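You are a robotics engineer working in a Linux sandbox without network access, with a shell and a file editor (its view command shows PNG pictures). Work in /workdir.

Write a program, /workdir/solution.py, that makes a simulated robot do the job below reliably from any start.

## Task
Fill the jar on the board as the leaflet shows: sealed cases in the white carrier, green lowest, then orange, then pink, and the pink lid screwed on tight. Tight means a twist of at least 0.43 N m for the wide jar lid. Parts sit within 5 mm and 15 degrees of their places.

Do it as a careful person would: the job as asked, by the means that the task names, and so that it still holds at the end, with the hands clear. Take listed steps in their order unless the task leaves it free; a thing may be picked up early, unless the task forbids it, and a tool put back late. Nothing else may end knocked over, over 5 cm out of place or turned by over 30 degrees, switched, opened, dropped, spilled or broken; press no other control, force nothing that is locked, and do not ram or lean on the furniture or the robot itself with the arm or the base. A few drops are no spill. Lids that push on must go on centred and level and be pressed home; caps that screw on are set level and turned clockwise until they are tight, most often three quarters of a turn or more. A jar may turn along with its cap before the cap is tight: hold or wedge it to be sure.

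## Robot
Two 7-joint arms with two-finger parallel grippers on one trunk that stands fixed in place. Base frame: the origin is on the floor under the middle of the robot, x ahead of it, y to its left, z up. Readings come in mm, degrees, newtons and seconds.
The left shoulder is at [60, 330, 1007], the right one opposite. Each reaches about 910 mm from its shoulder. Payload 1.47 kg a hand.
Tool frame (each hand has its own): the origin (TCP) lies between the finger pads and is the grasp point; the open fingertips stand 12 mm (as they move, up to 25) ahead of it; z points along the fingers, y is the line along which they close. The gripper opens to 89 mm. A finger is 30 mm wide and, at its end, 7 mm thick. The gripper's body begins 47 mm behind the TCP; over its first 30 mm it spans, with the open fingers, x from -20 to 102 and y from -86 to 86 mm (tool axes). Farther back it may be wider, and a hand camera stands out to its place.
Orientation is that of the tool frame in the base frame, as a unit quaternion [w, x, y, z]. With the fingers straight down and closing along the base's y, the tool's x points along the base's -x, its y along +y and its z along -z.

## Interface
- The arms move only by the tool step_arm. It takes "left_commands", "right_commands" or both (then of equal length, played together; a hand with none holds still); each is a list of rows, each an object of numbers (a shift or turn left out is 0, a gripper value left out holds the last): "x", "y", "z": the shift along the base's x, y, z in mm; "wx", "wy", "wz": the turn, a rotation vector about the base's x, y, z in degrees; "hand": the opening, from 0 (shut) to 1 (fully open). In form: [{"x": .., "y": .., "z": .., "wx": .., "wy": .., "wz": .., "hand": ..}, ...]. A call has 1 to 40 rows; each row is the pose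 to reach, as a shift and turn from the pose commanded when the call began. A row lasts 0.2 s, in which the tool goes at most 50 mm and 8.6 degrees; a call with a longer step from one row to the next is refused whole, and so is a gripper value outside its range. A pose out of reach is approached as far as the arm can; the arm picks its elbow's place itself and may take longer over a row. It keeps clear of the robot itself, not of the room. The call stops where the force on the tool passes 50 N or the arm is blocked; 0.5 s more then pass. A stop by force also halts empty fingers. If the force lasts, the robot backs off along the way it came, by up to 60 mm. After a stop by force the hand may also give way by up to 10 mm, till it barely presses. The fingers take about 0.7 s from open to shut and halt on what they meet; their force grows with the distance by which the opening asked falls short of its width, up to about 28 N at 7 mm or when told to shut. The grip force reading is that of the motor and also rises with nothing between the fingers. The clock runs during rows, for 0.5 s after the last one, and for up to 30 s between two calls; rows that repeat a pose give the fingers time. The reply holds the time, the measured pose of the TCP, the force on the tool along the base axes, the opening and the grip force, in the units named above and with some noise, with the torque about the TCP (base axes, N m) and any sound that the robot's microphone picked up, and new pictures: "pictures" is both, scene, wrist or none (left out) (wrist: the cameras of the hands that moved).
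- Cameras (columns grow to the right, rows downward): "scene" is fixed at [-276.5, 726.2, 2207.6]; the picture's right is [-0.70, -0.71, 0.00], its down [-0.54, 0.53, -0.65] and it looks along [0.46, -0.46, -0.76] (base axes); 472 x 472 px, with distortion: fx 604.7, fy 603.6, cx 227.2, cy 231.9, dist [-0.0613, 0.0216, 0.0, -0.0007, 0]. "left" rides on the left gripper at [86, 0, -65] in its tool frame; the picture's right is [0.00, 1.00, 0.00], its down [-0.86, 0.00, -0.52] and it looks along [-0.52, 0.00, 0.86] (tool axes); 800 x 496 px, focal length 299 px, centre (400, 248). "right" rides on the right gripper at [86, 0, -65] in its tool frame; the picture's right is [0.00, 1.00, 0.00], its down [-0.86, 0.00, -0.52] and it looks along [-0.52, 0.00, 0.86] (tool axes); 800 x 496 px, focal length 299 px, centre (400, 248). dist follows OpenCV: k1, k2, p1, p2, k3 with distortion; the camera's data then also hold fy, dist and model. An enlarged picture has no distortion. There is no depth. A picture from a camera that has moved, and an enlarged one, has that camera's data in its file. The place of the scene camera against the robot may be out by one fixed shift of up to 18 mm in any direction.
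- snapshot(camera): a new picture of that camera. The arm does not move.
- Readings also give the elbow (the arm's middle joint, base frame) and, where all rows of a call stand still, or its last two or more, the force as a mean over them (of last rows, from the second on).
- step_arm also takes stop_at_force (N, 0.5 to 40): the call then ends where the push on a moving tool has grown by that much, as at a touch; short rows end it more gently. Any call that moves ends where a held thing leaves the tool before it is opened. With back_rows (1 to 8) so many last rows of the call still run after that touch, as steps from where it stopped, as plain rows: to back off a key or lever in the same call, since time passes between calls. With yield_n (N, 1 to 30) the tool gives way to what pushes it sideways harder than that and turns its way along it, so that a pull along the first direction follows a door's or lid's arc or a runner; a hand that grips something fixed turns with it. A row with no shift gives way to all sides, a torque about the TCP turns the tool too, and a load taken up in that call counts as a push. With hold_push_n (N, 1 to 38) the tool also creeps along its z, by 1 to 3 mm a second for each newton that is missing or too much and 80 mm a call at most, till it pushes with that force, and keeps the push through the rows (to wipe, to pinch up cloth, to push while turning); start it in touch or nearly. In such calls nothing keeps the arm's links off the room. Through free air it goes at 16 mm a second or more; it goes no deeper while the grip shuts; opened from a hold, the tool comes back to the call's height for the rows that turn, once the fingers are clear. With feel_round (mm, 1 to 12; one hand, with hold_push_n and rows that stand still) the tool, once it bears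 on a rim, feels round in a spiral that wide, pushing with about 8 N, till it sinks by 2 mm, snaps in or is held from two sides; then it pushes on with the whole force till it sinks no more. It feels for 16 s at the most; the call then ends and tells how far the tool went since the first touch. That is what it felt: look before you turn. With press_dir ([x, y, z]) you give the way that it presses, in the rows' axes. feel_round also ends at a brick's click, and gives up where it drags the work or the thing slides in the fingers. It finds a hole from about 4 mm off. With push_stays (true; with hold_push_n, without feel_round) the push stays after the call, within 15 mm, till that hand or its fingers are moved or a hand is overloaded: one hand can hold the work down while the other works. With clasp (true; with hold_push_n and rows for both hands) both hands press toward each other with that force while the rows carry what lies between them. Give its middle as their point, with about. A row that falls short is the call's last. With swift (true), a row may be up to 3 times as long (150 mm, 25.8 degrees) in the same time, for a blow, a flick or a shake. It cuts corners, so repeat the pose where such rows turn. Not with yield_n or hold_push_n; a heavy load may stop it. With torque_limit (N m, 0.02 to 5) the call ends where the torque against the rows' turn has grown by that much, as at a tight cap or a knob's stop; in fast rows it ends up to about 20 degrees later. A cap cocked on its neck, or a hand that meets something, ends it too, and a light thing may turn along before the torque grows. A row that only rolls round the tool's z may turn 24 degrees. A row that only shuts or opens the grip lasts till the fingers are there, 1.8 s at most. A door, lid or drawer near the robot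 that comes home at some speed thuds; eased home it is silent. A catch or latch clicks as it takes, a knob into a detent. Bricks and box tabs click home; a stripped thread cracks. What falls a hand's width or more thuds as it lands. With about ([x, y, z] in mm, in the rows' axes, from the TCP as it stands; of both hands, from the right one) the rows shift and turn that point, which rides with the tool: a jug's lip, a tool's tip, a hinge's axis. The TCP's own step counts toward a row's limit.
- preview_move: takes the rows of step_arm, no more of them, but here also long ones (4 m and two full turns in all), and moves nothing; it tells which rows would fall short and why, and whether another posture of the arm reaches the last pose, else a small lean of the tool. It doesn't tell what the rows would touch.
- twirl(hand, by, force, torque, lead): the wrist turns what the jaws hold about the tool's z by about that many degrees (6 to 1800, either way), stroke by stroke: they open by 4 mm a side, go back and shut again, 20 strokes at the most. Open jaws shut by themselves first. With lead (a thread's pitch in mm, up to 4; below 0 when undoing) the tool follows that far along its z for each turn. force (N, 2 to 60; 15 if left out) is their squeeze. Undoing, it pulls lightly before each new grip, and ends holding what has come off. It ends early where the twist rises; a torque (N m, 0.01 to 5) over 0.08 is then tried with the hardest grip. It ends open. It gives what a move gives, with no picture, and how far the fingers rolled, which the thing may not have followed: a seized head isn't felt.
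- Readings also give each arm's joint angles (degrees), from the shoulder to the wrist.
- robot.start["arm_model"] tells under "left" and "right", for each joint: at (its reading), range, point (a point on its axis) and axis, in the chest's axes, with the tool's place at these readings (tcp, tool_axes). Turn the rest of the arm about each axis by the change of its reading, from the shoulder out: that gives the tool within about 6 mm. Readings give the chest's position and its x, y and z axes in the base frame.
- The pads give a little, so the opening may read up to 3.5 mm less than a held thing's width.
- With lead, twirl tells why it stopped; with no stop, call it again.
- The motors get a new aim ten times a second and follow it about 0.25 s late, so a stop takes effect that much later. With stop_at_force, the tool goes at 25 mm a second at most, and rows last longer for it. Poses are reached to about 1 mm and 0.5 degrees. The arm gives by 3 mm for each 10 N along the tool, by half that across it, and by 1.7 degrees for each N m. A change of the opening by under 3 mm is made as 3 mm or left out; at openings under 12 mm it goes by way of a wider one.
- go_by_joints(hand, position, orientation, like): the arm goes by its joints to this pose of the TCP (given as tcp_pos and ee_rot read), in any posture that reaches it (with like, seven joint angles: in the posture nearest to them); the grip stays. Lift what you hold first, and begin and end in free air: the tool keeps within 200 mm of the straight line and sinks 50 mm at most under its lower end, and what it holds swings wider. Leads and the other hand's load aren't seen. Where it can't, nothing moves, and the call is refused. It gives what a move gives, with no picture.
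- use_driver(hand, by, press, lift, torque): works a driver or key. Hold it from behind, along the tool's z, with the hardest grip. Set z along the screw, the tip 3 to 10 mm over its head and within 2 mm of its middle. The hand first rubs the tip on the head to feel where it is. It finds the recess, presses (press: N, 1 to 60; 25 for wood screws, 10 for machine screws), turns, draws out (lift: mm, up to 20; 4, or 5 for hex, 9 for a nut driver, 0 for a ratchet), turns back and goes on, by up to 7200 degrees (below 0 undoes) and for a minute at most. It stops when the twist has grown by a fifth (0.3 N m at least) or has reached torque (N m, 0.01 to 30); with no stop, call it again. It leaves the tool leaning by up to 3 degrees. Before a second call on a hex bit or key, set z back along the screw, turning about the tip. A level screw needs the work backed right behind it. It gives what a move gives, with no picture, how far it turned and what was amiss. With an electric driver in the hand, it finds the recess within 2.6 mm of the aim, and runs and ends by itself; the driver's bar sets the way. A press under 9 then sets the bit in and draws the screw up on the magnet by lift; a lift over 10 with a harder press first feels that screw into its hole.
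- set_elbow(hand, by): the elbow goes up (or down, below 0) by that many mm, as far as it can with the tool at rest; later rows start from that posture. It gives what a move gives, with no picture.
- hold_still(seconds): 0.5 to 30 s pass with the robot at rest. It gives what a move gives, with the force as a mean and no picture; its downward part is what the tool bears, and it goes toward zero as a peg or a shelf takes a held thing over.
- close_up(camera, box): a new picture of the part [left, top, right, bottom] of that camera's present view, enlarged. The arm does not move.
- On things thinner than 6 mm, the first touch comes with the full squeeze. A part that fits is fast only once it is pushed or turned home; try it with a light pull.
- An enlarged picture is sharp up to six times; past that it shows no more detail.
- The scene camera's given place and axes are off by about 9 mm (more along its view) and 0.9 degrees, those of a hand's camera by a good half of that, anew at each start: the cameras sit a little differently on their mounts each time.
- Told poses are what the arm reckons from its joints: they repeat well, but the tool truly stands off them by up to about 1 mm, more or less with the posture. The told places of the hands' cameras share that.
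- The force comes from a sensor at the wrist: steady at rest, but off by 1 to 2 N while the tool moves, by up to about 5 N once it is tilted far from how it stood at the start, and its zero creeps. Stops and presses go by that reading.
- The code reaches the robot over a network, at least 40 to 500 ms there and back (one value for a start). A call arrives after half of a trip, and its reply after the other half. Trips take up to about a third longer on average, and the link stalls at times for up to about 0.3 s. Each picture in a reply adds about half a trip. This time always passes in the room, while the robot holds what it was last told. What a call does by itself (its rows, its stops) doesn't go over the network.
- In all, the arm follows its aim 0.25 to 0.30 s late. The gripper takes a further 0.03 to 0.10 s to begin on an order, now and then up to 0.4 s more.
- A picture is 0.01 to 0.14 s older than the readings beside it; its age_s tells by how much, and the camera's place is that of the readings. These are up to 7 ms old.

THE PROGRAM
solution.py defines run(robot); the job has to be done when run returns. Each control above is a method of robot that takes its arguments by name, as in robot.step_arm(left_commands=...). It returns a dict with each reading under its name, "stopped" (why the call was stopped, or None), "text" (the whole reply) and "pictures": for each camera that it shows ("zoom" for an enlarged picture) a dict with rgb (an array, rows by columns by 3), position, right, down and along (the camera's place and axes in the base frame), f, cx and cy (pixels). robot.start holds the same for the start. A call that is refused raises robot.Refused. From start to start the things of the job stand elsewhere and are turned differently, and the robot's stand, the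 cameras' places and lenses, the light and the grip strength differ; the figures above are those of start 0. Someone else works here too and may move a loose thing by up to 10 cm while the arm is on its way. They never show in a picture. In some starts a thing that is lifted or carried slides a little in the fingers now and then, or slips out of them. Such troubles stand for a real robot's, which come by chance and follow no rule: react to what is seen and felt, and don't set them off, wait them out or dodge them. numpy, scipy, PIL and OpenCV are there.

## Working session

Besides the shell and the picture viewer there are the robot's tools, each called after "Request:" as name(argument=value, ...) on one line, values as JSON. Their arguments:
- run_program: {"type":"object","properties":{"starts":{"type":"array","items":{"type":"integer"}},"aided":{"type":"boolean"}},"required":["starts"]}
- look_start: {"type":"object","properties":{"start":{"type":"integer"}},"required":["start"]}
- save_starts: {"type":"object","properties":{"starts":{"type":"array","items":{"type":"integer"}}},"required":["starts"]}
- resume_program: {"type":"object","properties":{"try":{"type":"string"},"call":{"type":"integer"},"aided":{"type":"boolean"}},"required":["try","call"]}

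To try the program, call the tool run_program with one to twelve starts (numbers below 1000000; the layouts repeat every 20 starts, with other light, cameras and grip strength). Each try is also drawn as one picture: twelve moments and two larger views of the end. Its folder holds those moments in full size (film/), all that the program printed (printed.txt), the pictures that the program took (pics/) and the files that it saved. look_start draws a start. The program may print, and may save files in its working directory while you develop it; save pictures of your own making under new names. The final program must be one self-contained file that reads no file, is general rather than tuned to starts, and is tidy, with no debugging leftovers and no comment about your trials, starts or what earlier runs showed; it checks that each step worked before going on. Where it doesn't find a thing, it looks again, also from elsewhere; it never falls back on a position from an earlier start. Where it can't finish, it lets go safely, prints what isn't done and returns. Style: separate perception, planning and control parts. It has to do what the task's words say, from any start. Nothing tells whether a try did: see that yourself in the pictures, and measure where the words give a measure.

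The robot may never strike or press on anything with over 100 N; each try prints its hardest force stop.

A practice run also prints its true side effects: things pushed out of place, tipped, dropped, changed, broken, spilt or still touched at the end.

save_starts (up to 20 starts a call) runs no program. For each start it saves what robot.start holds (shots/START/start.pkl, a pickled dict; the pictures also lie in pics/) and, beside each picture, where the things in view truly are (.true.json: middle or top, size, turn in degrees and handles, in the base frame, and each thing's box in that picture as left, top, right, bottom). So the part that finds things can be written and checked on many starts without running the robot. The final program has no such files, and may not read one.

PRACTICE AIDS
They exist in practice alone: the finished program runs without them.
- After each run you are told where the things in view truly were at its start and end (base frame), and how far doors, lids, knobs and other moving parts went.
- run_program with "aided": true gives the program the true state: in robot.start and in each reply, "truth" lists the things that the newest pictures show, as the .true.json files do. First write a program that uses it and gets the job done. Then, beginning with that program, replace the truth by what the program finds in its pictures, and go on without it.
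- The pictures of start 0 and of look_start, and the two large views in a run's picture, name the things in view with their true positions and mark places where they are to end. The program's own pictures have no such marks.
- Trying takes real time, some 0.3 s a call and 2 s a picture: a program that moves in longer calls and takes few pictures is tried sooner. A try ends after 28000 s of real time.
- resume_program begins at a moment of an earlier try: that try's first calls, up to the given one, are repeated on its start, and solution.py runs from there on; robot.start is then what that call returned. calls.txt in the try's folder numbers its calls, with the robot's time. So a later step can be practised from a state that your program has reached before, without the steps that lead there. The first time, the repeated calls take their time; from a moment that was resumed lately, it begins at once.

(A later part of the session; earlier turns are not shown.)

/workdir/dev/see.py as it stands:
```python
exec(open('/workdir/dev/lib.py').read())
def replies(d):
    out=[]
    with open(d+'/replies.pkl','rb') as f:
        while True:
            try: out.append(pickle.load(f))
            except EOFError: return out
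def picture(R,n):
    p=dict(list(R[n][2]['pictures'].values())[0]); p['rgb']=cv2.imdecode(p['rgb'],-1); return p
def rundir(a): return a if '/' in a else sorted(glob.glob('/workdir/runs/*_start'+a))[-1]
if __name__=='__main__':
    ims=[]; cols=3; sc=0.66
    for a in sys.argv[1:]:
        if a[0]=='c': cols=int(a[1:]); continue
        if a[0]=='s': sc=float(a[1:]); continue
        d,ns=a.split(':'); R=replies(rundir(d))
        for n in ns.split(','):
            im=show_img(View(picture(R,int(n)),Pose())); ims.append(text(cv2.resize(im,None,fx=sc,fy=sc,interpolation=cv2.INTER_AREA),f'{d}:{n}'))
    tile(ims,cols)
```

Request:
run_program(starts=[640,641,642,643,644,645,646,647,648,649], aided=true)

```text
start 640: the program ran to its end; ended at 367 s after 159 calls; force stops 0; side effects: none; picture: runs/028_start640/film.png
truly, at the start (base frame, mm): case carrier middle [484.0, -2.0, 805.0], turned -87.0 degrees; sealed case middle [603.0, 265.0, 770.0], turned -7.0 degrees; sealed case middle [663.0, 281.0, 770.0], turned 120.0 degrees; sealed case middle [518.0, -104.0, 770.0], turned 33.0 degrees; sealed case middle [705.0, 121.0, 770.0], turned -103.0 degrees; sealed case middle [637.0, 127.0, 770.0], turned -7.0 degrees; sealed case middle [449.0, -244.0, 770.0], turned 116.0 degrees; sealed case middle [575.0, 147.0, 770.0], turned -35.0 degrees; sealed case middle [443.0, -156.0, 770.0], turned -166.0 degrees; sealed case middle [460.0, 271.0, 770.0], turned 12.0 degrees; wide jar lid middle [627.0, -230.0, 782.0], turned 69.0 degrees; jar board middle [577.0, 10.0, 759.0], turned -90.0 degrees; wide jar middle [637.0, 10.0, 810.0], turned -90.0 degrees; jar lid middle [805.0, -48.0, 859.0], turned -160.0 degrees
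truly, at the end (base frame, mm): case carrier middle [636.0, 9.0, 809.0], turned 179.0 degrees; sealed case middle [535.0, 90.0, 778.0], turned -10.0 degrees; sealed case middle [608.0, 9.0, 778.0], turned -90.0 degrees; sealed case middle [652.0, 32.0, 778.0], turned 139.0 degrees; sealed case middle [705.0, 121.0, 770.0], turned -103.0 degrees; sealed case middle [637.0, 127.0, 770.0], turned -7.0 degrees; sealed case middle [449.0, -244.0, 770.0], turned 116.0 degrees; sealed case middle [575.0, 147.0, 770.0], turned -35.0 degrees; sealed case middle [443.0, -156.0, 770.0], turned -166.0 degrees; sealed case middle [460.0, 271.0, 770.0], turned 12.0 degrees; wide jar lid middle [627.0, -230.0, 782.0], turned 69.0 degrees; wide jar middle [637.0, 10.0, 810.0], turned -90.0 degrees; jar board middle [577.0, 10.0, 759.0], turned -90.0 degrees; jar lid middle [805.0, -48.0, 859.0], turned -160.0 degrees; knobbed jar middle [805.0, -48.0, 800.0], turned -160.0 degrees; case lid middle [894.0, -13.0, 784.0], turned to -0.0 degrees (shut 0.0, open 170.0)
truly, parts that move: case lid turns from 0 (shut) to 170 (open) degrees: -0 at the start, -0 to -0 on the way, -0 at the end; case lid turns from 0 (shut) to 170 (open) degrees: -0 at the start, -0 to -0 on the way, -0 at the end; case lid turns from 0 (shut) to 170 (open) degrees: -0 at the start, -0 to -0 on the way, -0 at the end; case lid turns from 0 (shut) to 170 (open) degrees: -0 at the start, -0 to -0 on the way, -0 at the end
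[60] Trouble: INJECTED drop 1 green case [ 28.1 -37.3   0. ].
[159] RECOVERED
calls 159

start 641: the program ran to its end; ended at 375 s after 184 calls; force stops 0; side effects: none; picture: runs/028_start641/film.png
truly, at the start (base frame, mm): case carrier middle [455.0, -40.0, 805.0], turned -60.0 degrees; sealed case middle [536.0, 83.0, 770.0], turned -18.0 degrees; sealed case middle [678.0, 139.0, 764.0], turned 89.0 degrees; sealed case middle [484.0, -239.0, 770.0], turned -163.0 degrees; sealed case middle [603.0, 219.0, 770.0], turned -123.0 degrees; sealed case middle [445.0, 198.0, 770.0], turned -145.0 degrees; sealed case middle [384.0, -243.0, 767.0], turned -71.0 degrees; sealed case middle [509.0, 191.0, 770.0], turned 110.0 degrees; sealed case middle [472.0, -169.0, 770.0], turned -30.0 degrees; sealed case middle [650.0, 57.0, 770.0], turned 81.0 degrees; wide jar lid middle [585.0, -225.0, 782.0], turned -90.0 degrees; wide jar middle [587.0, -40.0, 810.0], turned -90.0 degrees; jar board middle [527.0, -40.0, 759.0], turned -90.0 degrees; case lid middle [703.0, 292.0, 769.0], turned to -0.0 degrees (shut 0.0, open 170.0); jar lid middle [755.0, -98.0, 859.0], turned -160.0 degrees; spare case middle [703.0, 292.0, 759.0], turned -96.0 degrees
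truly, at the end (base frame, mm): case carrier middle [588.0, -40.0, 809.0], turned 60.0 degrees; sealed case middle [602.0, -15.0, 778.0], turned 150.0 degrees; sealed case middle [561.0, -39.0, 778.0], turned -90.0 degrees; sealed case middle [603.0, -62.0, 778.0], turned 32.0 degrees; sealed case middle [603.0, 219.0, 770.0], turned -123.0 degrees; sealed case middle [445.0, 198.0, 770.0], turned -145.0 degrees; sealed case middle [383.0, -243.0, 767.0], turned -71.0 degrees; sealed case middle [509.0, 191.0, 770.0], turned 110.0 degrees; sealed case middle [472.0, -169.0, 770.0], turned -30.0 degrees; sealed case middle [650.0, 57.0, 770.0], turned 81.0 degrees; wide jar lid middle [585.0, -225.0, 782.0], turned -90.0 degrees; wide jar middle [588.0, -40.0, 810.0], turned -90.0 degrees; jar board middle [527.0, -40.0, 759.0], turned -90.0 degrees; jar lid middle [755.0, -98.0, 859.0], turned -160.0 degrees; knobbed jar middle [755.0, -98.0, 800.0], turned -160.0 degrees; case lid middle [844.0, -63.0, 784.0], turned to -0.0 degrees (shut 0.0, open 170.0)
truly, parts that move: case lid turns from 0 (shut) to 170 (open) degrees: -0 at the start, -0 to -0 on the way, -0 at the end; case lid turns from 0 (shut) to 170 (open) degrees: -0 at the start, -0 to -0 on the way, -0 at the end; case lid turns from 0 (shut) to 170 (open) degrees: -0 at the start, -0 to -0 on the way, -0 at the end
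[94] Trouble: INJECTED drop 2 green case [-4.3 41.7  0. ].
[184] RECOVERED
calls 184

start 642: the program ran to its end; ended at 412 s after 207 calls; force stops 0; side effects: none; picture: runs/028_start642/film.png
truly, at the start (base frame, mm): case carrier middle [305.0, -40.0, 805.0], turned -60.0 degrees; sealed case middle [483.0, 63.0, 770.0], turned -178.0 degrees; sealed case middle [413.0, 238.0, 770.0], turned 17.0 degrees; sealed case middle [302.0, -174.0, 770.0], turned -80.0 degrees; sealed case middle [305.0, 120.0, 770.0], turned 88.0 degrees; sealed case middle [404.0, -151.0, 770.0], turned -37.0 degrees; sealed case middle [250.0, -270.0, 770.0], turned 56.0 degrees; sealed case middle [521.0, 141.0, 767.0], turned -69.0 degrees; sealed case middle [390.0, 74.0, 770.0], turned -93.0 degrees; wide jar lid middle [407.0, -303.0, 782.0], turned -87.0 degrees; jar leaflet middle [620.0, -375.0, 883.0], turned -90.0 degrees; jar lid middle [605.0, -98.0, 859.0], turned -160.0 degrees; wide jar middle [437.0, -40.0, 810.0], turned -90.0 degrees; case lid middle [553.0, 292.0, 769.0], turned to -0.0 degrees (shut 0.0, open 170.0); jar board middle [377.0, -40.0, 759.0], turned -90.0 degrees; spare case middle [553.0, 292.0, 759.0], turned -96.0 degrees
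truly, at the end (base frame, mm): case carrier middle [438.0, -40.0, 809.0], turned 60.0 degrees; sealed case middle [452.0, -64.0, 778.0], turned 21.0 degrees; sealed case middle [412.0, -41.0, 778.0], turned -94.0 degrees; sealed case middle [454.0, -18.0, 778.0], turned 147.0 degrees; sealed case middle [305.0, 120.0, 770.0], turned 88.0 degrees; sealed case middle [404.0, -151.0, 770.0], turned -37.0 degrees; sealed case middle [250.0, -270.0, 770.0], turned 56.0 degrees; sealed case middle [521.0, 141.0, 766.0], turned -69.0 degrees; sealed case middle [390.0, 74.0, 770.0], turned -93.0 degrees; sealed case middle [244.0, 232.0, 770.0], turned -176.0 degrees; wide jar lid middle [407.0, -303.0, 782.0], turned -87.0 degrees; wide jar middle [438.0, -40.0, 810.0], turned -90.0 degrees; jar board middle [377.0, -40.0, 759.0], turned -90.0 degrees; jar lid middle [605.0, -98.0, 859.0], turned -160.0 degrees; knobbed jar middle [605.0, -98.0, 800.0], turned -160.0 degrees; case lid middle [694.0, -63.0, 784.0], turned to -0.0 degrees (shut 0.0, open 170.0)
truly, parts that move: case lid turns from 0 (shut) to 170 (open) degrees: -0 at the start, -0 to -0 on the way, -0 at the end; case lid turns from 0 (shut) to 170 (open) degrees: -0 at the start, -0 to -0 on the way, -0 at the end; case lid turns from 0 (shut) to 170 (open) degrees: -0 at the start, -0 to -0 on the way, -0 at the end; case lid turns from 0 (shut) to 170 (open) degrees: -0 at the start, -0 to -0 on the way, -0 at the end
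[76] Trouble: INJECTED drop 2 green case [ -9.6 -20.    0. ].
[207] RECOVERED
calls 207

start 643: the program ran to its end; ended at 603 s after 306 calls; force stops 0; side effects: none; picture: runs/028_start643/film.png
truly, at the start (base frame, mm): case carrier middle [312.0, 87.0, 805.0], turned 89.0 degrees; sealed case middle [501.0, 232.0, 770.0], turned 52.0 degrees; sealed case middle [425.0, 241.0, 770.0], turned -141.0 degrees; sealed case middle [276.0, -55.0, 765.0], turned -79.0 degrees; sealed case middle [413.0, 172.0, 770.0], turned 108.0 degrees; sealed case middle [384.0, -14.0, 770.0], turned -46.0 degrees; sealed case middle [421.0, -88.0, 770.0], turned -178.0 degrees; sealed case middle [478.0, 353.0, 765.0], turned 109.0 degrees; sealed case middle [487.0, -94.0, 770.0], turned 163.0 degrees; sealed case middle [284.0, 194.0, 767.0], turned 125.0 degrees; wide jar lid middle [455.0, -231.0, 780.0], turned 97.0 degrees; wide jar middle [487.0, 60.0, 810.0], turned -90.0 degrees; jar board middle [427.0, 60.0, 759.0], turned -90.0 degrees; jar lid middle [655.0, 2.0, 859.0], turned -160.0 degrees; jar leaflet middle [670.0, -275.0, 883.0], turned -90.0 degrees; knobbed jar middle [655.0, 2.0, 800.0], turned -160.0 degrees
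truly, at the end (base frame, mm): case carrier middle [487.0, 61.0, 809.0], turned -60.0 degrees; sealed case middle [501.0, 37.0, 778.0], turned 29.0 degrees; sealed case middle [501.0, 87.0, 778.0], turned 142.0 degrees; sealed case middle [460.0, 63.0, 778.0], turned -88.0 degrees; sealed case middle [499.0, 38.0, 796.0], turned 29.0 degrees; sealed case middle [501.0, 84.0, 796.0], turned 149.0 degrees; sealed case middle [461.0, 62.0, 796.0], turned -89.0 degrees; sealed case middle [478.0, 353.0, 765.0], turned 109.0 degrees; sealed case middle [487.0, -94.0, 770.0], turned 163.0 degrees; sealed case middle [500.0, 85.0, 813.0], turned 150.0 degrees; wide jar lid middle [455.0, -231.0, 780.0], turned 97.0 degrees; wide jar middle [487.0, 60.0, 810.0], turned -90.0 degrees; jar board middle [427.0, 60.0, 759.0], turned -90.0 degrees; jar lid middle [655.0, 2.0, 859.0], turned -160.0 degrees; knobbed jar middle [655.0, 2.0, 800.0], turned -160.0 degrees; case lid middle [744.0, 37.0, 784.0], turned to -0.0 degrees (shut 0.0, open 170.0)
truly, parts that move: case lid turns from 0 (shut) to 170 (open) degrees: -0 at the start, -0 to -0 on the way, -0 at the end; case lid turns from 0 (shut) to 170 (open) degrees: -0 at the start, -0 to -0 on the way, -0 at the end; case lid turns from 0 (shut) to 170 (open) degrees: -0 at the start, -0 to -0 on the way, -0 at the end
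[204] Trouble: INJECTED drop 6 pink case [ 5.5 36.   0. ].
[306] RECOVERED
calls 306

start 644: the program ran to its end; ended at 484 s after 255 calls; force stops 0; side effects: none; picture: runs/028_start644/film.png
truly, at the start (base frame, mm): case carrier middle [355.0, 10.0, 805.0], turned -60.0 degrees; sealed case middle [509.0, 283.0, 770.0], turned -47.0 degrees; sealed case middle [334.0, 245.0, 770.0], turned -110.0 degrees; sealed case middle [283.0, -188.0, 766.0], turned -34.0 degrees; sealed case middle [444.0, 238.0, 770.0], turned -63.0 degrees; sealed case middle [448.0, 155.0, 770.0], turned -158.0 degrees; sealed case middle [305.0, -265.0, 770.0], turned 141.0 degrees; sealed case middle [506.0, 182.0, 770.0], turned -96.0 degrees; sealed case middle [377.0, -243.0, 770.0], turned -113.0 degrees; sealed case middle [309.0, 188.0, 770.0], turned 94.0 degrees; wide jar lid middle [485.0, -175.0, 782.0], turned -90.0 degrees; wide jar middle [487.0, 10.0, 810.0], turned -90.0 degrees; jar leaflet middle [670.0, -325.0, 883.0], turned -90.0 degrees; jar board middle [427.0, 10.0, 759.0], turned -90.0 degrees; jar lid middle [655.0, -48.0, 859.0], turned -160.0 degrees; knobbed jar middle [655.0, -48.0, 800.0], turned -160.0 degrees
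truly, at the end (base frame, mm): case carrier middle [486.0, 8.0, 809.0], turned -60.0 degrees; sealed case middle [497.0, -16.0, 778.0], turned 28.0 degrees; sealed case middle [458.0, 9.0, 778.0], turned -95.0 degrees; sealed case middle [499.0, 32.0, 778.0], turned 152.0 degrees; sealed case middle [497.0, -16.0, 796.0], turned 40.0 degrees; sealed case middle [456.0, 9.0, 796.0], turned -86.0 degrees; sealed case middle [500.0, 31.0, 796.0], turned 150.0 degrees; sealed case middle [506.0, 182.0, 770.0], turned -96.0 degrees; sealed case middle [460.0, 7.0, 813.0], turned -89.0 degrees; sealed case middle [324.0, 88.0, 778.0], turned 120.0 degrees; wide jar lid middle [485.0, -175.0, 782.0], turned -90.0 degrees; wide jar middle [487.0, 11.0, 810.0], turned -90.0 degrees; jar board middle [427.0, 10.0, 759.0], turned -90.0 degrees; jar lid middle [655.0, -48.0, 859.0], turned -160.0 degrees; knobbed jar middle [655.0, -48.0, 800.0], turned -160.0 degrees; case lid middle [744.0, -13.0, 784.0], turned to -0.0 degrees (shut 0.0, open 170.0)
truly, parts that move: case lid turns from 0 (shut) to 170 (open) degrees: -0 at the start, -0 to -0 on the way, -0 at the end; case lid turns from 0 (shut) to 170 (open) degrees: -0 at the start, -0 to -0 on the way, -0 at the end; case lid turns from 0 (shut) to 170 (open) degrees: -0 at the start, -0 to -0 on the way, -0 at the end; case lid turns from 0 (shut) to 170 (open) degrees: -0 at the start, -0 to -0 on the way, -0 at the end
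[145] Trouble: INJECTED drop 6 pink case [ 19.6 -19.5   0. ].
[255] RECOVERED
calls 255

start 645: the program ran to its end; ended at 596 s after 275 calls; force stops 1, the hardest at 63 N; side effects: none; picture: runs/028_start645/film.png
truly, at the start (base frame, mm): case carrier middle [305.0, 60.0, 805.0], turned -60.0 degrees; sealed case middle [496.0, 310.0, 770.0], turned 92.0 degrees; sealed case middle [476.0, 174.0, 770.0], turned -82.0 degrees; sealed case middle [478.0, -43.0, 770.0], turned -89.0 degrees; sealed case middle [284.0, 215.0, 770.0], turned -141.0 degrees; sealed case middle [414.0, 215.0, 770.0], turned -5.0 degrees; sealed case middle [282.0, -201.0, 770.0], turned 58.0 degrees; sealed case middle [378.0, 339.0, 770.0], turned 78.0 degrees; sealed case middle [318.0, -100.0, 770.0], turned 66.0 degrees; sealed case middle [343.0, 192.0, 770.0], turned 0.0 degrees; wide jar lid middle [419.0, -226.0, 781.0], turned -116.0 degrees; wide jar middle [437.0, 60.0, 810.0], turned -90.0 degrees; jar leaflet middle [620.0, -275.0, 883.0], turned -90.0 degrees; jar lid middle [605.0, 2.0, 859.0], turned -160.0 degrees; jar board middle [377.0, 60.0, 759.0], turned -90.0 degrees; knobbed jar middle [605.0, 2.0, 800.0], turned -160.0 degrees
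truly, at the end (base frame, mm): case carrier middle [312.0, 68.0, 809.0], turned 121.0 degrees; sealed case middle [297.0, 93.0, 778.0], turned -152.0 degrees; sealed case middle [338.0, 71.0, 778.0], turned 86.0 degrees; sealed case middle [294.0, 49.0, 778.0], turned -30.0 degrees; sealed case middle [339.0, 71.0, 796.0], turned 80.0 degrees; sealed case middle [326.0, 34.0, 783.0], turned -122.0 degrees; sealed case middle [299.0, 93.0, 796.0], turned -149.0 degrees; sealed case middle [378.0, 339.0, 770.0], turned 78.0 degrees; sealed case middle [318.0, -100.0, 770.0], turned 66.0 degrees; sealed case middle [343.0, 192.0, 770.0], turned 0.0 degrees; wide jar lid middle [419.0, -226.0, 781.0], turned -116.0 degrees
truly, parts that move: case lid turns from 0 (shut) to 170 (open) degrees: -0 at the start, -0 to -0 on the way, -0 at the end; case lid turns from 0 (shut) to 170 (open) degrees: -0 at the start, -0 to -0 on the way, -0 at the end; case lid turns from 0 (shut) to 170 (open) degrees: -0 at the start, -0 to -0 on the way, -0 at the end
[36] Trouble: the green case is no longer where it was seen.
[162] Trouble: INJECTED drop 5 orange case [-28.7  29.1   0. ].
[184] Trouble: the carrier did not go down into the jar.
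[208] Trouble: the right arm was stopped short of its goal.
[214] Trouble: the carrier is not seen where it was.
[234] Trouble: no carrier was found.
[254] Trouble: no carrier was found.
[274] Trouble: no carrier was found.
[275] Not done: the carrier is not in the jar; 1 orange case(s) not packed; 3 pink case(s) not packed; a green case does not sit in its place; the lid is not screwed on tight.
calls 275 robot s 595.9 real s 1295

start 646: the program ran to its end; ended at 515 s after 251 calls; force stops 0; side effects: none; picture: runs/028_start646/film.png
truly, at the start (base frame, mm): case carrier middle [355.0, 10.0, 805.0], turned -60.0 degrees; sealed case middle [499.0, 302.0, 765.0], turned -90.0 degrees; sealed case middle [523.0, 110.0, 770.0], turned 36.0 degrees; sealed case middle [304.0, -170.0, 770.0], turned 15.0 degrees; sealed case middle [295.0, -115.0, 770.0], turned -175.0 degrees; sealed case middle [315.0, 192.0, 770.0], turned 104.0 degrees; sealed case middle [361.0, -266.0, 770.0], turned -4.0 degrees; sealed case middle [551.0, 261.0, 770.0], turned 1.0 degrees; sealed case middle [352.0, -100.0, 770.0], turned -98.0 degrees; sealed case middle [466.0, 109.0, 770.0], turned 176.0 degrees; wide jar lid middle [476.0, -195.0, 782.0], turned 82.0 degrees; wide jar middle [487.0, 10.0, 810.0], turned -90.0 degrees; jar board middle [427.0, 10.0, 759.0], turned -90.0 degrees; jar leaflet middle [670.0, -325.0, 883.0], turned -90.0 degrees; jar lid middle [655.0, -48.0, 859.0], turned -160.0 degrees; knobbed jar middle [655.0, -48.0, 800.0], turned -160.0 degrees
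truly, at the end (base frame, mm): case carrier middle [487.0, 10.0, 809.0], turned 60.0 degrees; sealed case middle [502.0, 31.0, 778.0], turned 149.0 degrees; sealed case middle [460.0, 9.0, 778.0], turned -88.0 degrees; sealed case middle [502.0, -15.0, 778.0], turned 25.0 degrees; sealed case middle [295.0, -115.0, 770.0], turned -175.0 degrees; sealed case middle [315.0, 192.0, 770.0], turned 104.0 degrees; sealed case middle [361.0, -266.0, 770.0], turned -4.0 degrees; sealed case middle [551.0, 261.0, 770.0], turned 1.0 degrees; sealed case middle [352.0, -100.0, 770.0], turned -98.0 degrees; sealed case middle [466.0, 109.0, 770.0], turned 176.0 degrees; wide jar lid middle [476.0, -195.0, 782.0], turned 82.0 degrees; wide jar middle [487.0, 10.0, 810.0], turned -90.0 degrees; jar board middle [427.0, 10.0, 759.0], turned -90.0 degrees; jar lid middle [655.0, -48.0, 859.0], turned -160.0 degrees; knobbed jar middle [655.0, -48.0, 800.0], turned -160.0 degrees; case lid middle [744.0, -13.0, 784.0], turned to -0.0 degrees (shut 0.0, open 170.0)
truly, parts that move: case lid turns from 0 (shut) to 170 (open) degrees: -0 at the start, -0 to -0 on the way, -0 at the end; case lid turns from 0 (shut) to 170 (open) degrees: -0 at the start, -0 to -0 on the way, -0 at the end; case lid turns from 0 (shut) to 170 (open) degrees: -0 at the start, -0 to -0 on the way, -0 at the end; case lid turns from 0 (shut) to 170 (open) degrees: -0 at the start, -0 to -0 on the way, -0 at the end
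[87] Trouble: the green case is no longer where it was seen.
[115] Trouble: INJECTED drop 2 green case [ -3.5 -47.6   0. ].
[166] Trouble: the carrier is not seen where it was.
[251] RECOVERED
calls 251

start 647: the program ran to its end; ended at 412 s after 201 calls; force stops 0; side effects: none; picture: runs/028_start647/film.png
truly, at the start (base frame, mm): case carrier middle [344.0, 89.0, 805.0], turned 83.0 degrees; sealed case middle [576.0, 218.0, 765.0], turned -165.0 degrees; sealed case middle [295.0, 248.0, 770.0], turned -175.0 degrees; sealed case middle [280.0, -133.0, 765.0], turned 176.0 degrees; sealed case middle [283.0, 187.0, 766.0], turned -118.0 degrees; sealed case middle [423.0, 207.0, 770.0], turned 65.0 degrees; sealed case middle [353.0, -206.0, 770.0], turned 9.0 degrees; sealed case middle [433.0, 337.0, 770.0], turned 27.0 degrees; sealed case middle [352.0, -50.0, 770.0], turned -98.0 degrees; sealed case middle [352.0, 295.0, 770.0], turned -113.0 degrees; wide jar lid middle [446.0, -174.0, 782.0], turned -1.0 degrees; wide jar middle [487.0, 60.0, 810.0], turned -90.0 degrees; jar board middle [427.0, 60.0, 759.0], turned -90.0 degrees; jar lid middle [655.0, 2.0, 859.0], turned -160.0 degrees; knobbed jar middle [655.0, 2.0, 800.0], turned -160.0 degrees; case lid middle [603.0, 392.0, 769.0], turned to -0.0 degrees (shut 0.0, open 170.0)
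truly, at the end (base frame, mm): case carrier middle [487.0, 61.0, 809.0], turned 180.0 degrees; sealed case middle [459.0, 62.0, 778.0], turned -91.0 degrees; sealed case middle [498.0, 37.0, 778.0], turned 37.0 degrees; sealed case middle [499.0, 85.0, 778.0], turned 143.0 degrees; sealed case middle [283.0, 187.0, 766.0], turned -117.0 degrees; sealed case middle [423.0, 207.0, 770.0], turned 65.0 degrees; sealed case middle [353.0, -206.0, 770.0], turned 9.0 degrees; sealed case middle [433.0, 337.0, 770.0], turned 27.0 degrees; sealed case middle [352.0, -50.0, 770.0], turned -98.0 degrees; sealed case middle [352.0, 295.0, 770.0], turned -113.0 degrees; wide jar lid middle [446.0, -174.0, 782.0], turned -1.0 degrees; wide jar middle [487.0, 61.0, 810.0], turned -90.0 degrees; jar board middle [427.0, 60.0, 759.0], turned -90.0 degrees; jar lid middle [655.0, 2.0, 859.0], turned -160.0 degrees; knobbed jar middle [655.0, 2.0, 800.0], turned -160.0 degrees; case lid middle [744.0, 37.0, 784.0], turned to -0.0 degrees (shut 0.0, open 170.0)
truly, parts that move: case lid turns from 0 (shut) to 170 (open) degrees: -0 at the start, -0 to -0 on the way, -0 at the end; case lid turns from 0 (shut) to 170 (open) degrees: -0 at the start, -0 to -0 on the way, -0 at the end; case lid turns from 0 (shut) to 170 (open) degrees: -0 at the start, -0 to -0 on the way, -0 at the end; case lid turns from 0 (shut) to 170 (open) degrees: -0 at the start, -0 to -0 on the way, -0 at the end
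[77] Trouble: INJECTED drop 2 green case [  6.4 -38.    0. ].
[201] RECOVERED
calls 201

start 648: the program ran to its end; ended at 499 s after 264 calls; force stops 0; side effects: none; picture: runs/028_start648/film.png
truly, at the start (base frame, mm): case carrier middle [266.0, -9.0, 805.0], turned -5.0 degrees; sealed case middle [229.0, 153.0, 765.0], turned 177.0 degrees; sealed case middle [355.0, 163.0, 770.0], turned 99.0 degrees; sealed case middle [268.0, -136.0, 770.0], turned 77.0 degrees; sealed case middle [330.0, 259.0, 770.0], turned 129.0 degrees; sealed case middle [430.0, 173.0, 770.0], turned -156.0 degrees; sealed case middle [302.0, -230.0, 770.0], turned -93.0 degrees; sealed case middle [457.0, 266.0, 770.0], turned -38.0 degrees; sealed case middle [247.0, -254.0, 770.0], turned 120.0 degrees; sealed case middle [524.0, 201.0, 766.0], turned -42.0 degrees; wide jar lid middle [420.0, -203.0, 782.0], turned -19.0 degrees; jar leaflet middle [620.0, -325.0, 883.0], turned -90.0 degrees; wide jar middle [437.0, 10.0, 810.0], turned -90.0 degrees; jar lid middle [605.0, -48.0, 859.0], turned -160.0 degrees; jar board middle [377.0, 10.0, 759.0], turned -90.0 degrees; case lid middle [553.0, 342.0, 769.0], turned to -0.0 degrees (shut 0.0, open 170.0)
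truly, at the end (base frame, mm): case carrier middle [437.0, 10.0, 809.0], turned -60.0 degrees; sealed case middle [453.0, 32.0, 778.0], turned 145.0 degrees; sealed case middle [409.0, 12.0, 778.0], turned -94.0 degrees; sealed case middle [449.0, -14.0, 778.0], turned 34.0 degrees; sealed case middle [448.0, -15.0, 796.0], turned 27.0 degrees; sealed case middle [410.0, 11.0, 796.0], turned -88.0 degrees; sealed case middle [446.0, 34.0, 796.0], turned 152.0 degrees; sealed case middle [457.0, 266.0, 770.0], turned -38.0 degrees; sealed case middle [247.0, -254.0, 770.0], turned 120.0 degrees; sealed case middle [524.0, 201.0, 766.0], turned -42.0 degrees; wide jar lid middle [420.0, -203.0, 782.0], turned -19.0 degrees; wide jar middle [437.0, 10.0, 810.0], turned -90.0 degrees; jar board middle [377.0, 10.0, 759.0], turned -90.0 degrees; jar lid middle [605.0, -48.0, 859.0], turned -160.0 degrees; knobbed jar middle [605.0, -48.0, 800.0], turned -160.0 degrees; case lid middle [694.0, -13.0, 784.0], turned to -0.0 degrees (shut 0.0, open 170.0)
truly, parts that move: case lid turns from 0 (shut) to 170 (open) degrees: -0 at the start, -0 to -0 on the way, -0 at the end; case lid turns from 0 (shut) to 170 (open) degrees: -0 at the start, -0 to -0 on the way, -0 at the end; case lid turns from 0 (shut) to 170 (open) degrees: -0 at the start, -0 to -0 on the way, -0 at the end; case lid turns from 0 (shut) to 170 (open) degrees: -0 at the start, -0 to -0 on the way, -0 at the end
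[127] Trouble: INJECTED drop 5 orange case [ 28.2 -26.6   0. ].
[264] RECOVERED
calls 264

start 649: the program ran to its end; ended at 586 s after 267 calls; force stops 0; side effects: none; picture: runs/028_start649/film.png
truly, at the start (base frame, mm): case carrier middle [305.0, -40.0, 805.0], turned -60.0 degrees; sealed case middle [366.0, 157.0, 770.0], turned 3.0 degrees; sealed case middle [459.0, 130.0, 770.0], turned -163.0 degrees; sealed case middle [312.0, -183.0, 770.0], turned -91.0 degrees; sealed case middle [524.0, 69.0, 766.0], turned 118.0 degrees; sealed case middle [386.0, 68.0, 770.0], turned 165.0 degrees; sealed case middle [232.0, -268.0, 766.0], turned -18.0 degrees; sealed case middle [490.0, 194.0, 770.0], turned -10.0 degrees; sealed case middle [324.0, -311.0, 770.0], turned 17.0 degrees; sealed case middle [230.0, 209.0, 766.0], turned 46.0 degrees; wide jar lid middle [435.0, -225.0, 782.0], turned -90.0 degrees; wide jar middle [437.0, -40.0, 810.0], turned -90.0 degrees; jar lid middle [605.0, -98.0, 859.0], turned -160.0 degrees; jar board middle [377.0, -40.0, 759.0], turned -90.0 degrees; case lid middle [553.0, 292.0, 769.0], turned to -0.0 degrees (shut 0.0, open 170.0); knobbed jar middle [605.0, -98.0, 800.0], turned -160.0 degrees
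truly, at the end (base frame, mm): case carrier middle [305.0, -40.0, 805.0], turned -180.0 degrees; sealed case middle [318.0, -65.0, 774.0], turned 26.0 degrees; sealed case middle [317.0, -17.0, 774.0], turned 148.0 degrees; sealed case middle [279.0, -42.0, 774.0], turned -97.0 degrees; sealed case middle [278.0, -42.0, 792.0], turned -98.0 degrees; sealed case middle [322.0, -18.0, 792.0], turned 145.0 degrees; sealed case middle [277.0, 8.0, 781.0], turned 117.0 degrees; sealed case middle [490.0, 194.0, 770.0], turned -10.0 degrees; sealed case middle [324.0, -311.0, 770.0], turned 17.0 degrees; sealed case middle [230.0, 209.0, 766.0], turned 46.0 degrees; wide jar lid middle [435.0, -225.0, 782.0], turned -90.0 degrees
truly, parts that move: case lid turns from 0 (shut) to 170 (open) degrees: -0 at the start, -0 to -0 on the way, -0 at the end; case lid turns from 0 (shut) to 170 (open) degrees: -0 at the start, -0 to -0 on the way, -0 at the end; case lid turns from 0 (shut) to 170 (open) degrees: -0 at the start, -0 to -0 on the way, -0 at the end
[144] Trouble: INJECTED drop 5 orange case [ 26.8 -17.9   0. ].
[204] Trouble: no way was found to take the carrier.
[212] Trouble: no way was found to take the carrier.
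[220] Trouble: no way was found to take the carrier.
[232] Trouble: no way was found to take the carrier.
[240] Trouble: no way was found to take the carrier.
[248] Trouble: no way was found to take the carrier.
[256] Trouble: no way was found to take the carrier.
[264] Trouble: no way was found to take the carrier.
[267] Not done: the carrier is not in the jar; 1 orange case(s) not packed; 3 pink case(s) not packed; the lid is not screwed on tight.
calls 267 robot s 585.6 real s 1311
```

```bash
cd /workdir; cat > /tmp/L.sh <<'E'
L(){ awk -v A=$2 -v B=$3 '{c=substr($0,2,4)+0} c>=A && c<=B' runs/$1/log.txt | grep -v -E "drift|go_b" | sed -E 's/ +/ /g; s/T \[[^]]*\] j7 -?[0-9]+//' | cut -c1-${4:-170}; }
E
. /tmp/L.sh; L 028_start645 163 214 200 | grep -v -E "spot|fit_jar|  fit|CARRIER" | grep -E "touch|PRINT|====|STRAY|plan|hold|BAYS|stop" | cut -c1-190 | head -32; echo; L 028_start649 180 204 230 | grep -E "STRAY|plan|spot orange|pushed|touch|step"
```

```text
[165 287.0] BAYS 5 o0: -10° 0.6 2.5 z0.1 t1 s0.82 l0.76 | o1: 1° -0.5 -1.3 z0.1 t1 s0.77 l0.75 | g2: 2° -1.8 -5.1 z0.1 t0 s0.59 l0.63
[173 300.6] BAYS 5 o0: -10° -0.1 2.5 z-0.4 t1 s0.74 l-0.06 | o1: -1° -0.4 -0.5 z-0.3 t1 s0.82 l0.75 | g2: 1° -1.8 -5.3 z0.0 t1 s0.56 l0.44
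[173 300.6] BAYS 5 o0: -7° 0.0 2.3 z-0.1 t2 s0.66 l0.62 | o1: 0° -0.5 -0.9 z-0.1 t0 s0.71 l-0.09 | g2: 2° -1.8 -4.9 z-0.0 t1 s0.69 l0.66
[173 300.6] BAYS 5 o0: -9° -0.6 2.6 z-0.2 t1 s0.87 l-0.25 | o1: 1° -0.3 -0.8 z-0.2 t0 s0.79 l0.58 | o2: 2° -0.8 6.2 z0.1 t1 s0.19 l-0.39
[173 300.6] BAYS 5 o0: -9° -0.2 2.9 z-0.7 t1 s0.86 l0.75 | o1: 0° -0.4 -0.9 z-0.1 t0 s0.81 l0.54 | g2: 2° -2.0 -5.3 z-0.0 t0 s0.50 l-0.23
[173 300.6] STRAY orange [423. 93.3 787.2] axis [-0.17, -0.53, 0.83] truth [([422.0, 94.0, 786.0], 64.0, 32)]
[173 300.6] ===== lift_carrier
[173 300.6] plan lifting 1.7s ('left', 'carrier', '[438. 58.6 766.7] yaw 179.6 tilt 0.0', 'grip', 'w 16 slant 0 tip [ 0. 0. 72.]', 'bay', None, 'goal', '[305.5 61. 761.3] yaw -30.0 tilt 0.0'
[177 329.6] l hold [438.4 58.4 894. ] err [-0. -0.4 0.7 -0.2 -0.1 0.2] open 34.1 F [-0.6, 0.3, -0.4]  
[179 331.9] l step touch [438.2 58.8 863.3] err [-0.2 0. 0. -0.2 0. 0.2] open 34.1 F [-0.4, 0.2, -0.4]  
[182 338.9] l step touch [439. 58.2 966.3] err [ 0.2 -0.1 1. -0.2 -0.1 0.2] open 15.6 F [-0.5, 0.3, -1.9]  
[183 340.5] l hold [439. 58. 965.6] err [ 0.2 -0.3 0.3 -0.2 0. 0.2] open 15.6 F [-0.5, 0.1, -1.9]  
[184 345.3] l step touch [438.5 59.9 872.6] err [ 0.5 -0.3 11.8 -0.2 -0.1 0.2] open 15.6 F [-0.6, -0.1, -0.6]  stopped in row 21 (left hand): the force on the tool changed by as muc 
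[184 345.3] PRINT Trouble: the carrier did not go down into the jar.
[184 345.3] ===== recover
[189 355.5] l step touch [305.3 61.1 866.8] err [ 0.3 0.2 0.1 -0.4 0. 0.2] open 15.6 F [-0.2, 0.0, -1.3]  
[190 356.7] l step touch [305.5 60.5 863.5] err [ 0.5 -0.4 6.3 0.1 -0. 0.2] open 15.6 F [-0.8, 0.6, 0.3]  stopped in row 2 (left hand): the force on the tool changed by as much 
[194 364.1] ===== take_off_stray
[196 368.1] BAYS 5 o0: -11° -0.5 2.9 z-0.1 t1 s0.84 l0.75 | o1: 1° 1.1 -1.4 z-0.4 t2 s0.72 l0.70 | g2: 0° -2.3 -6.4 z-0.0 t1 s0.69 l0.67
[204 380.6] BAYS 5 o0: -10° -0.1 3.0 z-0.1 t0 s0.86 l-0.22 | o1: 1° 1.0 -1.5 z-0.5 t1 s0.66 l0.39 | o2: 2° -2.8 5.1 z0.0 t0 s0.21 l-0.53
[204 380.6] BAYS 5 o0: -10° -0.2 2.7 z-0.1 t1 s0.73 l0.75 | o1: 1° 0.5 -1.4 z-0.1 t0 s0.64 l0.60 | g2: 0° -2.2 -6.3 z-0.1 t1 s0.54 l-0.01
[204 380.6] BAYS 5 o0: -11° -0.4 2.7 z-0.3 t1 s0.79 l-0.27 | o1: -0° 0.6 -0.7 z-0.2 t0 s0.72 l0.75 | g2: -0° -2.0 -6.5 z0.1 t1 s0.60 l0.67
[204 380.6] BAYS 5 o0: -10° -0.8 3.0 z-0.1 t1 s0.59 l0.74 | o1: -0° 1.5 -1.1 z-0.3 t2 s0.63 l-0.05 | g2: -0° -2.4 -6.5 z-0.1 t0 s0.70 l0.65
[204 380.6] STRAY orange [321.1 26.5 783.2] axis [-0.01, 0.0, 1.0] truth [([320.0, 27.0, 783.0], -122.0, 1)]
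[204 380.6] plan dragging ('right', array([329.5, 17. , 815.9]), 'to', array([361.9, -28.5, 815.9]))
[208 407.7] r step [336.4 23.5 883.5] err [ 6.9 6.5 53.6 0.9 -1.6 -0.2] open 0.0 F [0.3, -0.9, 3.5]  stopped in row 5 (right hand): the force on the tool passed its limit stops so far: 1, th
[208 407.7] PRINT Trouble: the right arm was stopped short of its goal.
[208 407.7] ===== recover
[209 409.1] r step [335.2 23. 925.4] err [-0.4 -0. -1.2 0.2 0. 0. ] open 0.0 F [0.7, 0.0, 0.2]  stops so far: 1, the hardest at 63 N
[211 415.6] r step [438.3 60.2 974.9] err [0.6 0.3 0.4 0.1 0.1 0. ] open 34.1 F [0.7, 0.4, 0.7]  stops so far: 1, the hardest at 63 N
[212 415.6] ===== take_off_stray
[214 418.2] PRINT Trouble: the carrier is not seen where it was.

[183 334.0] STRAY orange [288.2 -6.9 781.9] axis [-0.99, 0.16, -0.01] truth [([288.0, -8.0, 782.0], 11.0, 90)]
[183 334.0] plan dragging ('right', array([286.2, -2.8, 822.7]), 'to', array([257.2, 44.4, 822.7]))
[185 355.0] r step [286.1 -3.4 925.4] err [-0.1 -0.6 0.1 -0.1 -0.2 -0.1] open 0.0 F [0.2, -0.1, 0.1]  
[186 356.7] r step [285.7 -2.9 837.1] err [-0.5 -0.1 0.4 -0.1 -0.2 -0.1] open 0.0 F [-0.1, 0.1, -0.1]  
[187 358.4] r step touch [286.3 -2.6 824.2] err [ 0.1 0.2 7.5 -0.1 -0.2 -0.1] open 0.0 F [0.1, 0.0, 0.8]  stopped in row 5 (right hand): the force on the tool changed by as muc 
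[188 363.4] r step [257.3 44.7 815.8] err [0. 0. 0. 0. 0. 0.] open 0.0 F [0.1, 0.2, 0.2]  
[189 365.3] r step [285.7 -3.8 926.2] err [-0.5 -1. 0.9 0.2 0.1 -0. ] open 0.0 F [0.1, 0.0, 0.4]  
[190 366.6] r step [285.8 -3.6 926. ] err [-0.4 -0.8 0.7 0.1 0.2 -0. ] open 44.9 F [-0.4, 0.3, 0.2]  
[191 366.6] spot orange sup 0.52 [279.8 -0.6 756.3] yaw 47.3 tilt 90.2 rested [276.2 7.5 781.5] seal 0.00
[193 371.3] r step [305.6 -39.8 973.7] err [ 0.3 -0.3 0.5 0.1 0. 0.2] open 33.5 F [0.1, 0.3, 0.0]  
[202 383.8] plan knob_move 6.2s None
[204 402.2] spot orange sup 0.43 [295.5 23.2 734.9] yaw 64.1 tilt 88.3 rested [277.6 12.1 780.9] seal 0.00
[204 402.2] plan knob_move 5.0s None
```

```bash
cd /workdir; python3 dev/see.py 645:196,198,210,214 649:191,194 c3 s0.55; . /tmp/L.sh; L 028_start645 205 208 260 | tail -5;  L 028_start649 188 188 400; for s in 640 641 642 643 644 646 647 648; do echo "== $s"; L 028_start$s 0 400 200 | grep -E "STRAY|plan (drag|unp|straight)|hold" | sed -E 's/err.*F/F/; s/plan dragging.*/drag/; s/plan unpacking.*/pinch/; s/plan straight.*/straighten/; s/axis.*truth//;s/^\[ ?([0-9]+) +[0-9.]+\]/\1/; s/[lr] hold \[[^]]*\]//' | tr '\n' '|' | cut -c1-700; echo; done
```

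```text
[207 406.0] r step [329.3 17.2 926.4] err [-0.2 0.2 -0.2 -0.2 -0. -0.1] open 0.0 F [0.6, 0.3, 0.8]  
[208 407.7] r step [336.4 23.5 883.5] err [ 6.9 6.5 53.6 0.9 -1.6 -0.2] open 0.0 F [0.3, -0.9, 3.5]  stopped in row 5 (right hand): the force on the tool passed its limit stops so far: 1, the hardest at 63 N
[208 407.7] PRINT Trouble: the right arm was stopped short of its goal.
[208 407.7] ===== recover
[188 363.4] r step [257.3 44.7 815.8] err [0. 0. 0. 0. 0. 0.] open 0.0 F [0.1, 0.2, 0.2]  
== 640
71 STRAY green [656.3 -10.3 787.5]  [([658.0, -10.0, 787.0], -50.0, 48)]|75  F [-0.1, 0.3, -0.2]  |81  F [-0.1, 0.0, -0.6]  |99 STRAY green [496. -17.4 783.7]  [([497.0, -17.0, 783.0], -111.0, 48)]|99 drag|99 pinch|

== 641
105 STRAY green [584.6 -9.4 788.3]  []|109  F [0.5, 0.4, 0.0]  |115  F [0.3, 0.2, -0.9]  |132 STRAY green [432.4 -5.3 783.2]  [([432.0, -6.0, 782.0], -135.0, 90)]|132 drag|

== 642
87 STRAY green [410.3 -55.7 787.2]  [([410.0, -56.0, 786.0], 49.0, 90)]|91  F [-0.1, 0.5, -0.1]  |97  F [0.2, 0.4, -0.3]  |115 STRAY green [307. -73.3 783.2]  [([306.0, -73.0, 782.0], 110.0, 90)]|115 drag|115 pinch|

== 643
137  F [0.2, 0.3, 0.3]  |143  F [0.2, 0.3, -0.8]  |153 straighten|164 straighten|215 STRAY pink [461. 88.3 786.8]  [([462.0, 88.0, 786.0], -76.0, 90)]|219  F [-0.2, -0.3, -0.1]  |225  F [0.2, -0.8, -0.6]  |243 STRAY pink [349.5 99.3 782.7]  [([350.0, 99.0, 782.0], -28.0, 90)]|243 drag|264 straighten|

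== 644
156 STRAY pink [494.6 -16.9 823.1]  [([494.0, -17.0, 822.0], 27.0, 37)]|160  F [0.4, -0.2, -0.4]  |166  F [0.2, -0.1, -1.3]  |184 STRAY pink [352.3 34.1 818.7]  [([351.0, 34.0, 818.0], -153.0, 37)]|184 drag|184 pinch|213 straighten|

== 646
126 STRAY green [463.3 -17. 788.1]  [([464.0, -16.0, 787.0], 77.0, 126)]|130  F [-0.1, -0.3, -0.4]  |136  F [0.2, -0.3, -1.1]  |154 STRAY green [346.5 45. 782.9]  [([347.0, 45.0, 782.0], -56.0, 142)]|154 drag|

== 647
88 STRAY green [464. 33.5 782.1]  [([461.0, 35.0, 788.0], 164.0, 36)]|92  F [0.1, -0.1, 0.0]  |98  F [0.1, -0.1, -0.5]  |116 STRAY green [360.2 116.9 783.2]  [([361.0, 116.0, 783.0], 21.0, 55)]|116 drag|

== 648
138 STRAY orange [453.3 -15.7 813.7]  [([453.0, -16.0, 813.0], -119.0, 180)]|142  F [0.1, 0.1, 0.4]  |148  F [0.3, 0.0, -0.7]  |166 STRAY orange [304.9 -21. 809.8]  [([305.0, -21.0, 809.0], -150.0, 180)]|166 drag|166 pinch|
Traceback (most recent call last):
  File "/workdir/dev/see.py", line 18, in <module>
    im=show_img(View(picture(R,int(n)),Pose())); ims.append(text(cv2.resize(im,None,fx=sc,fy=sc,interpolation=cv2.INTER_AREA),f'{d}:{n}'))
                     ~~~~~~~^^^^^^^^^^
  File "/workdir/dev/see.py", line 9, in picture
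    p=dict(list(R[n][2]['pictures'].values())[0]); p['rgb']=cv2.imdecode(p['rgb'],-1); return p
           ~~~~~~~~~~~~~~~~~~~~~~~~~~~~~~~~~~^^^
IndexError: list index out of range
```

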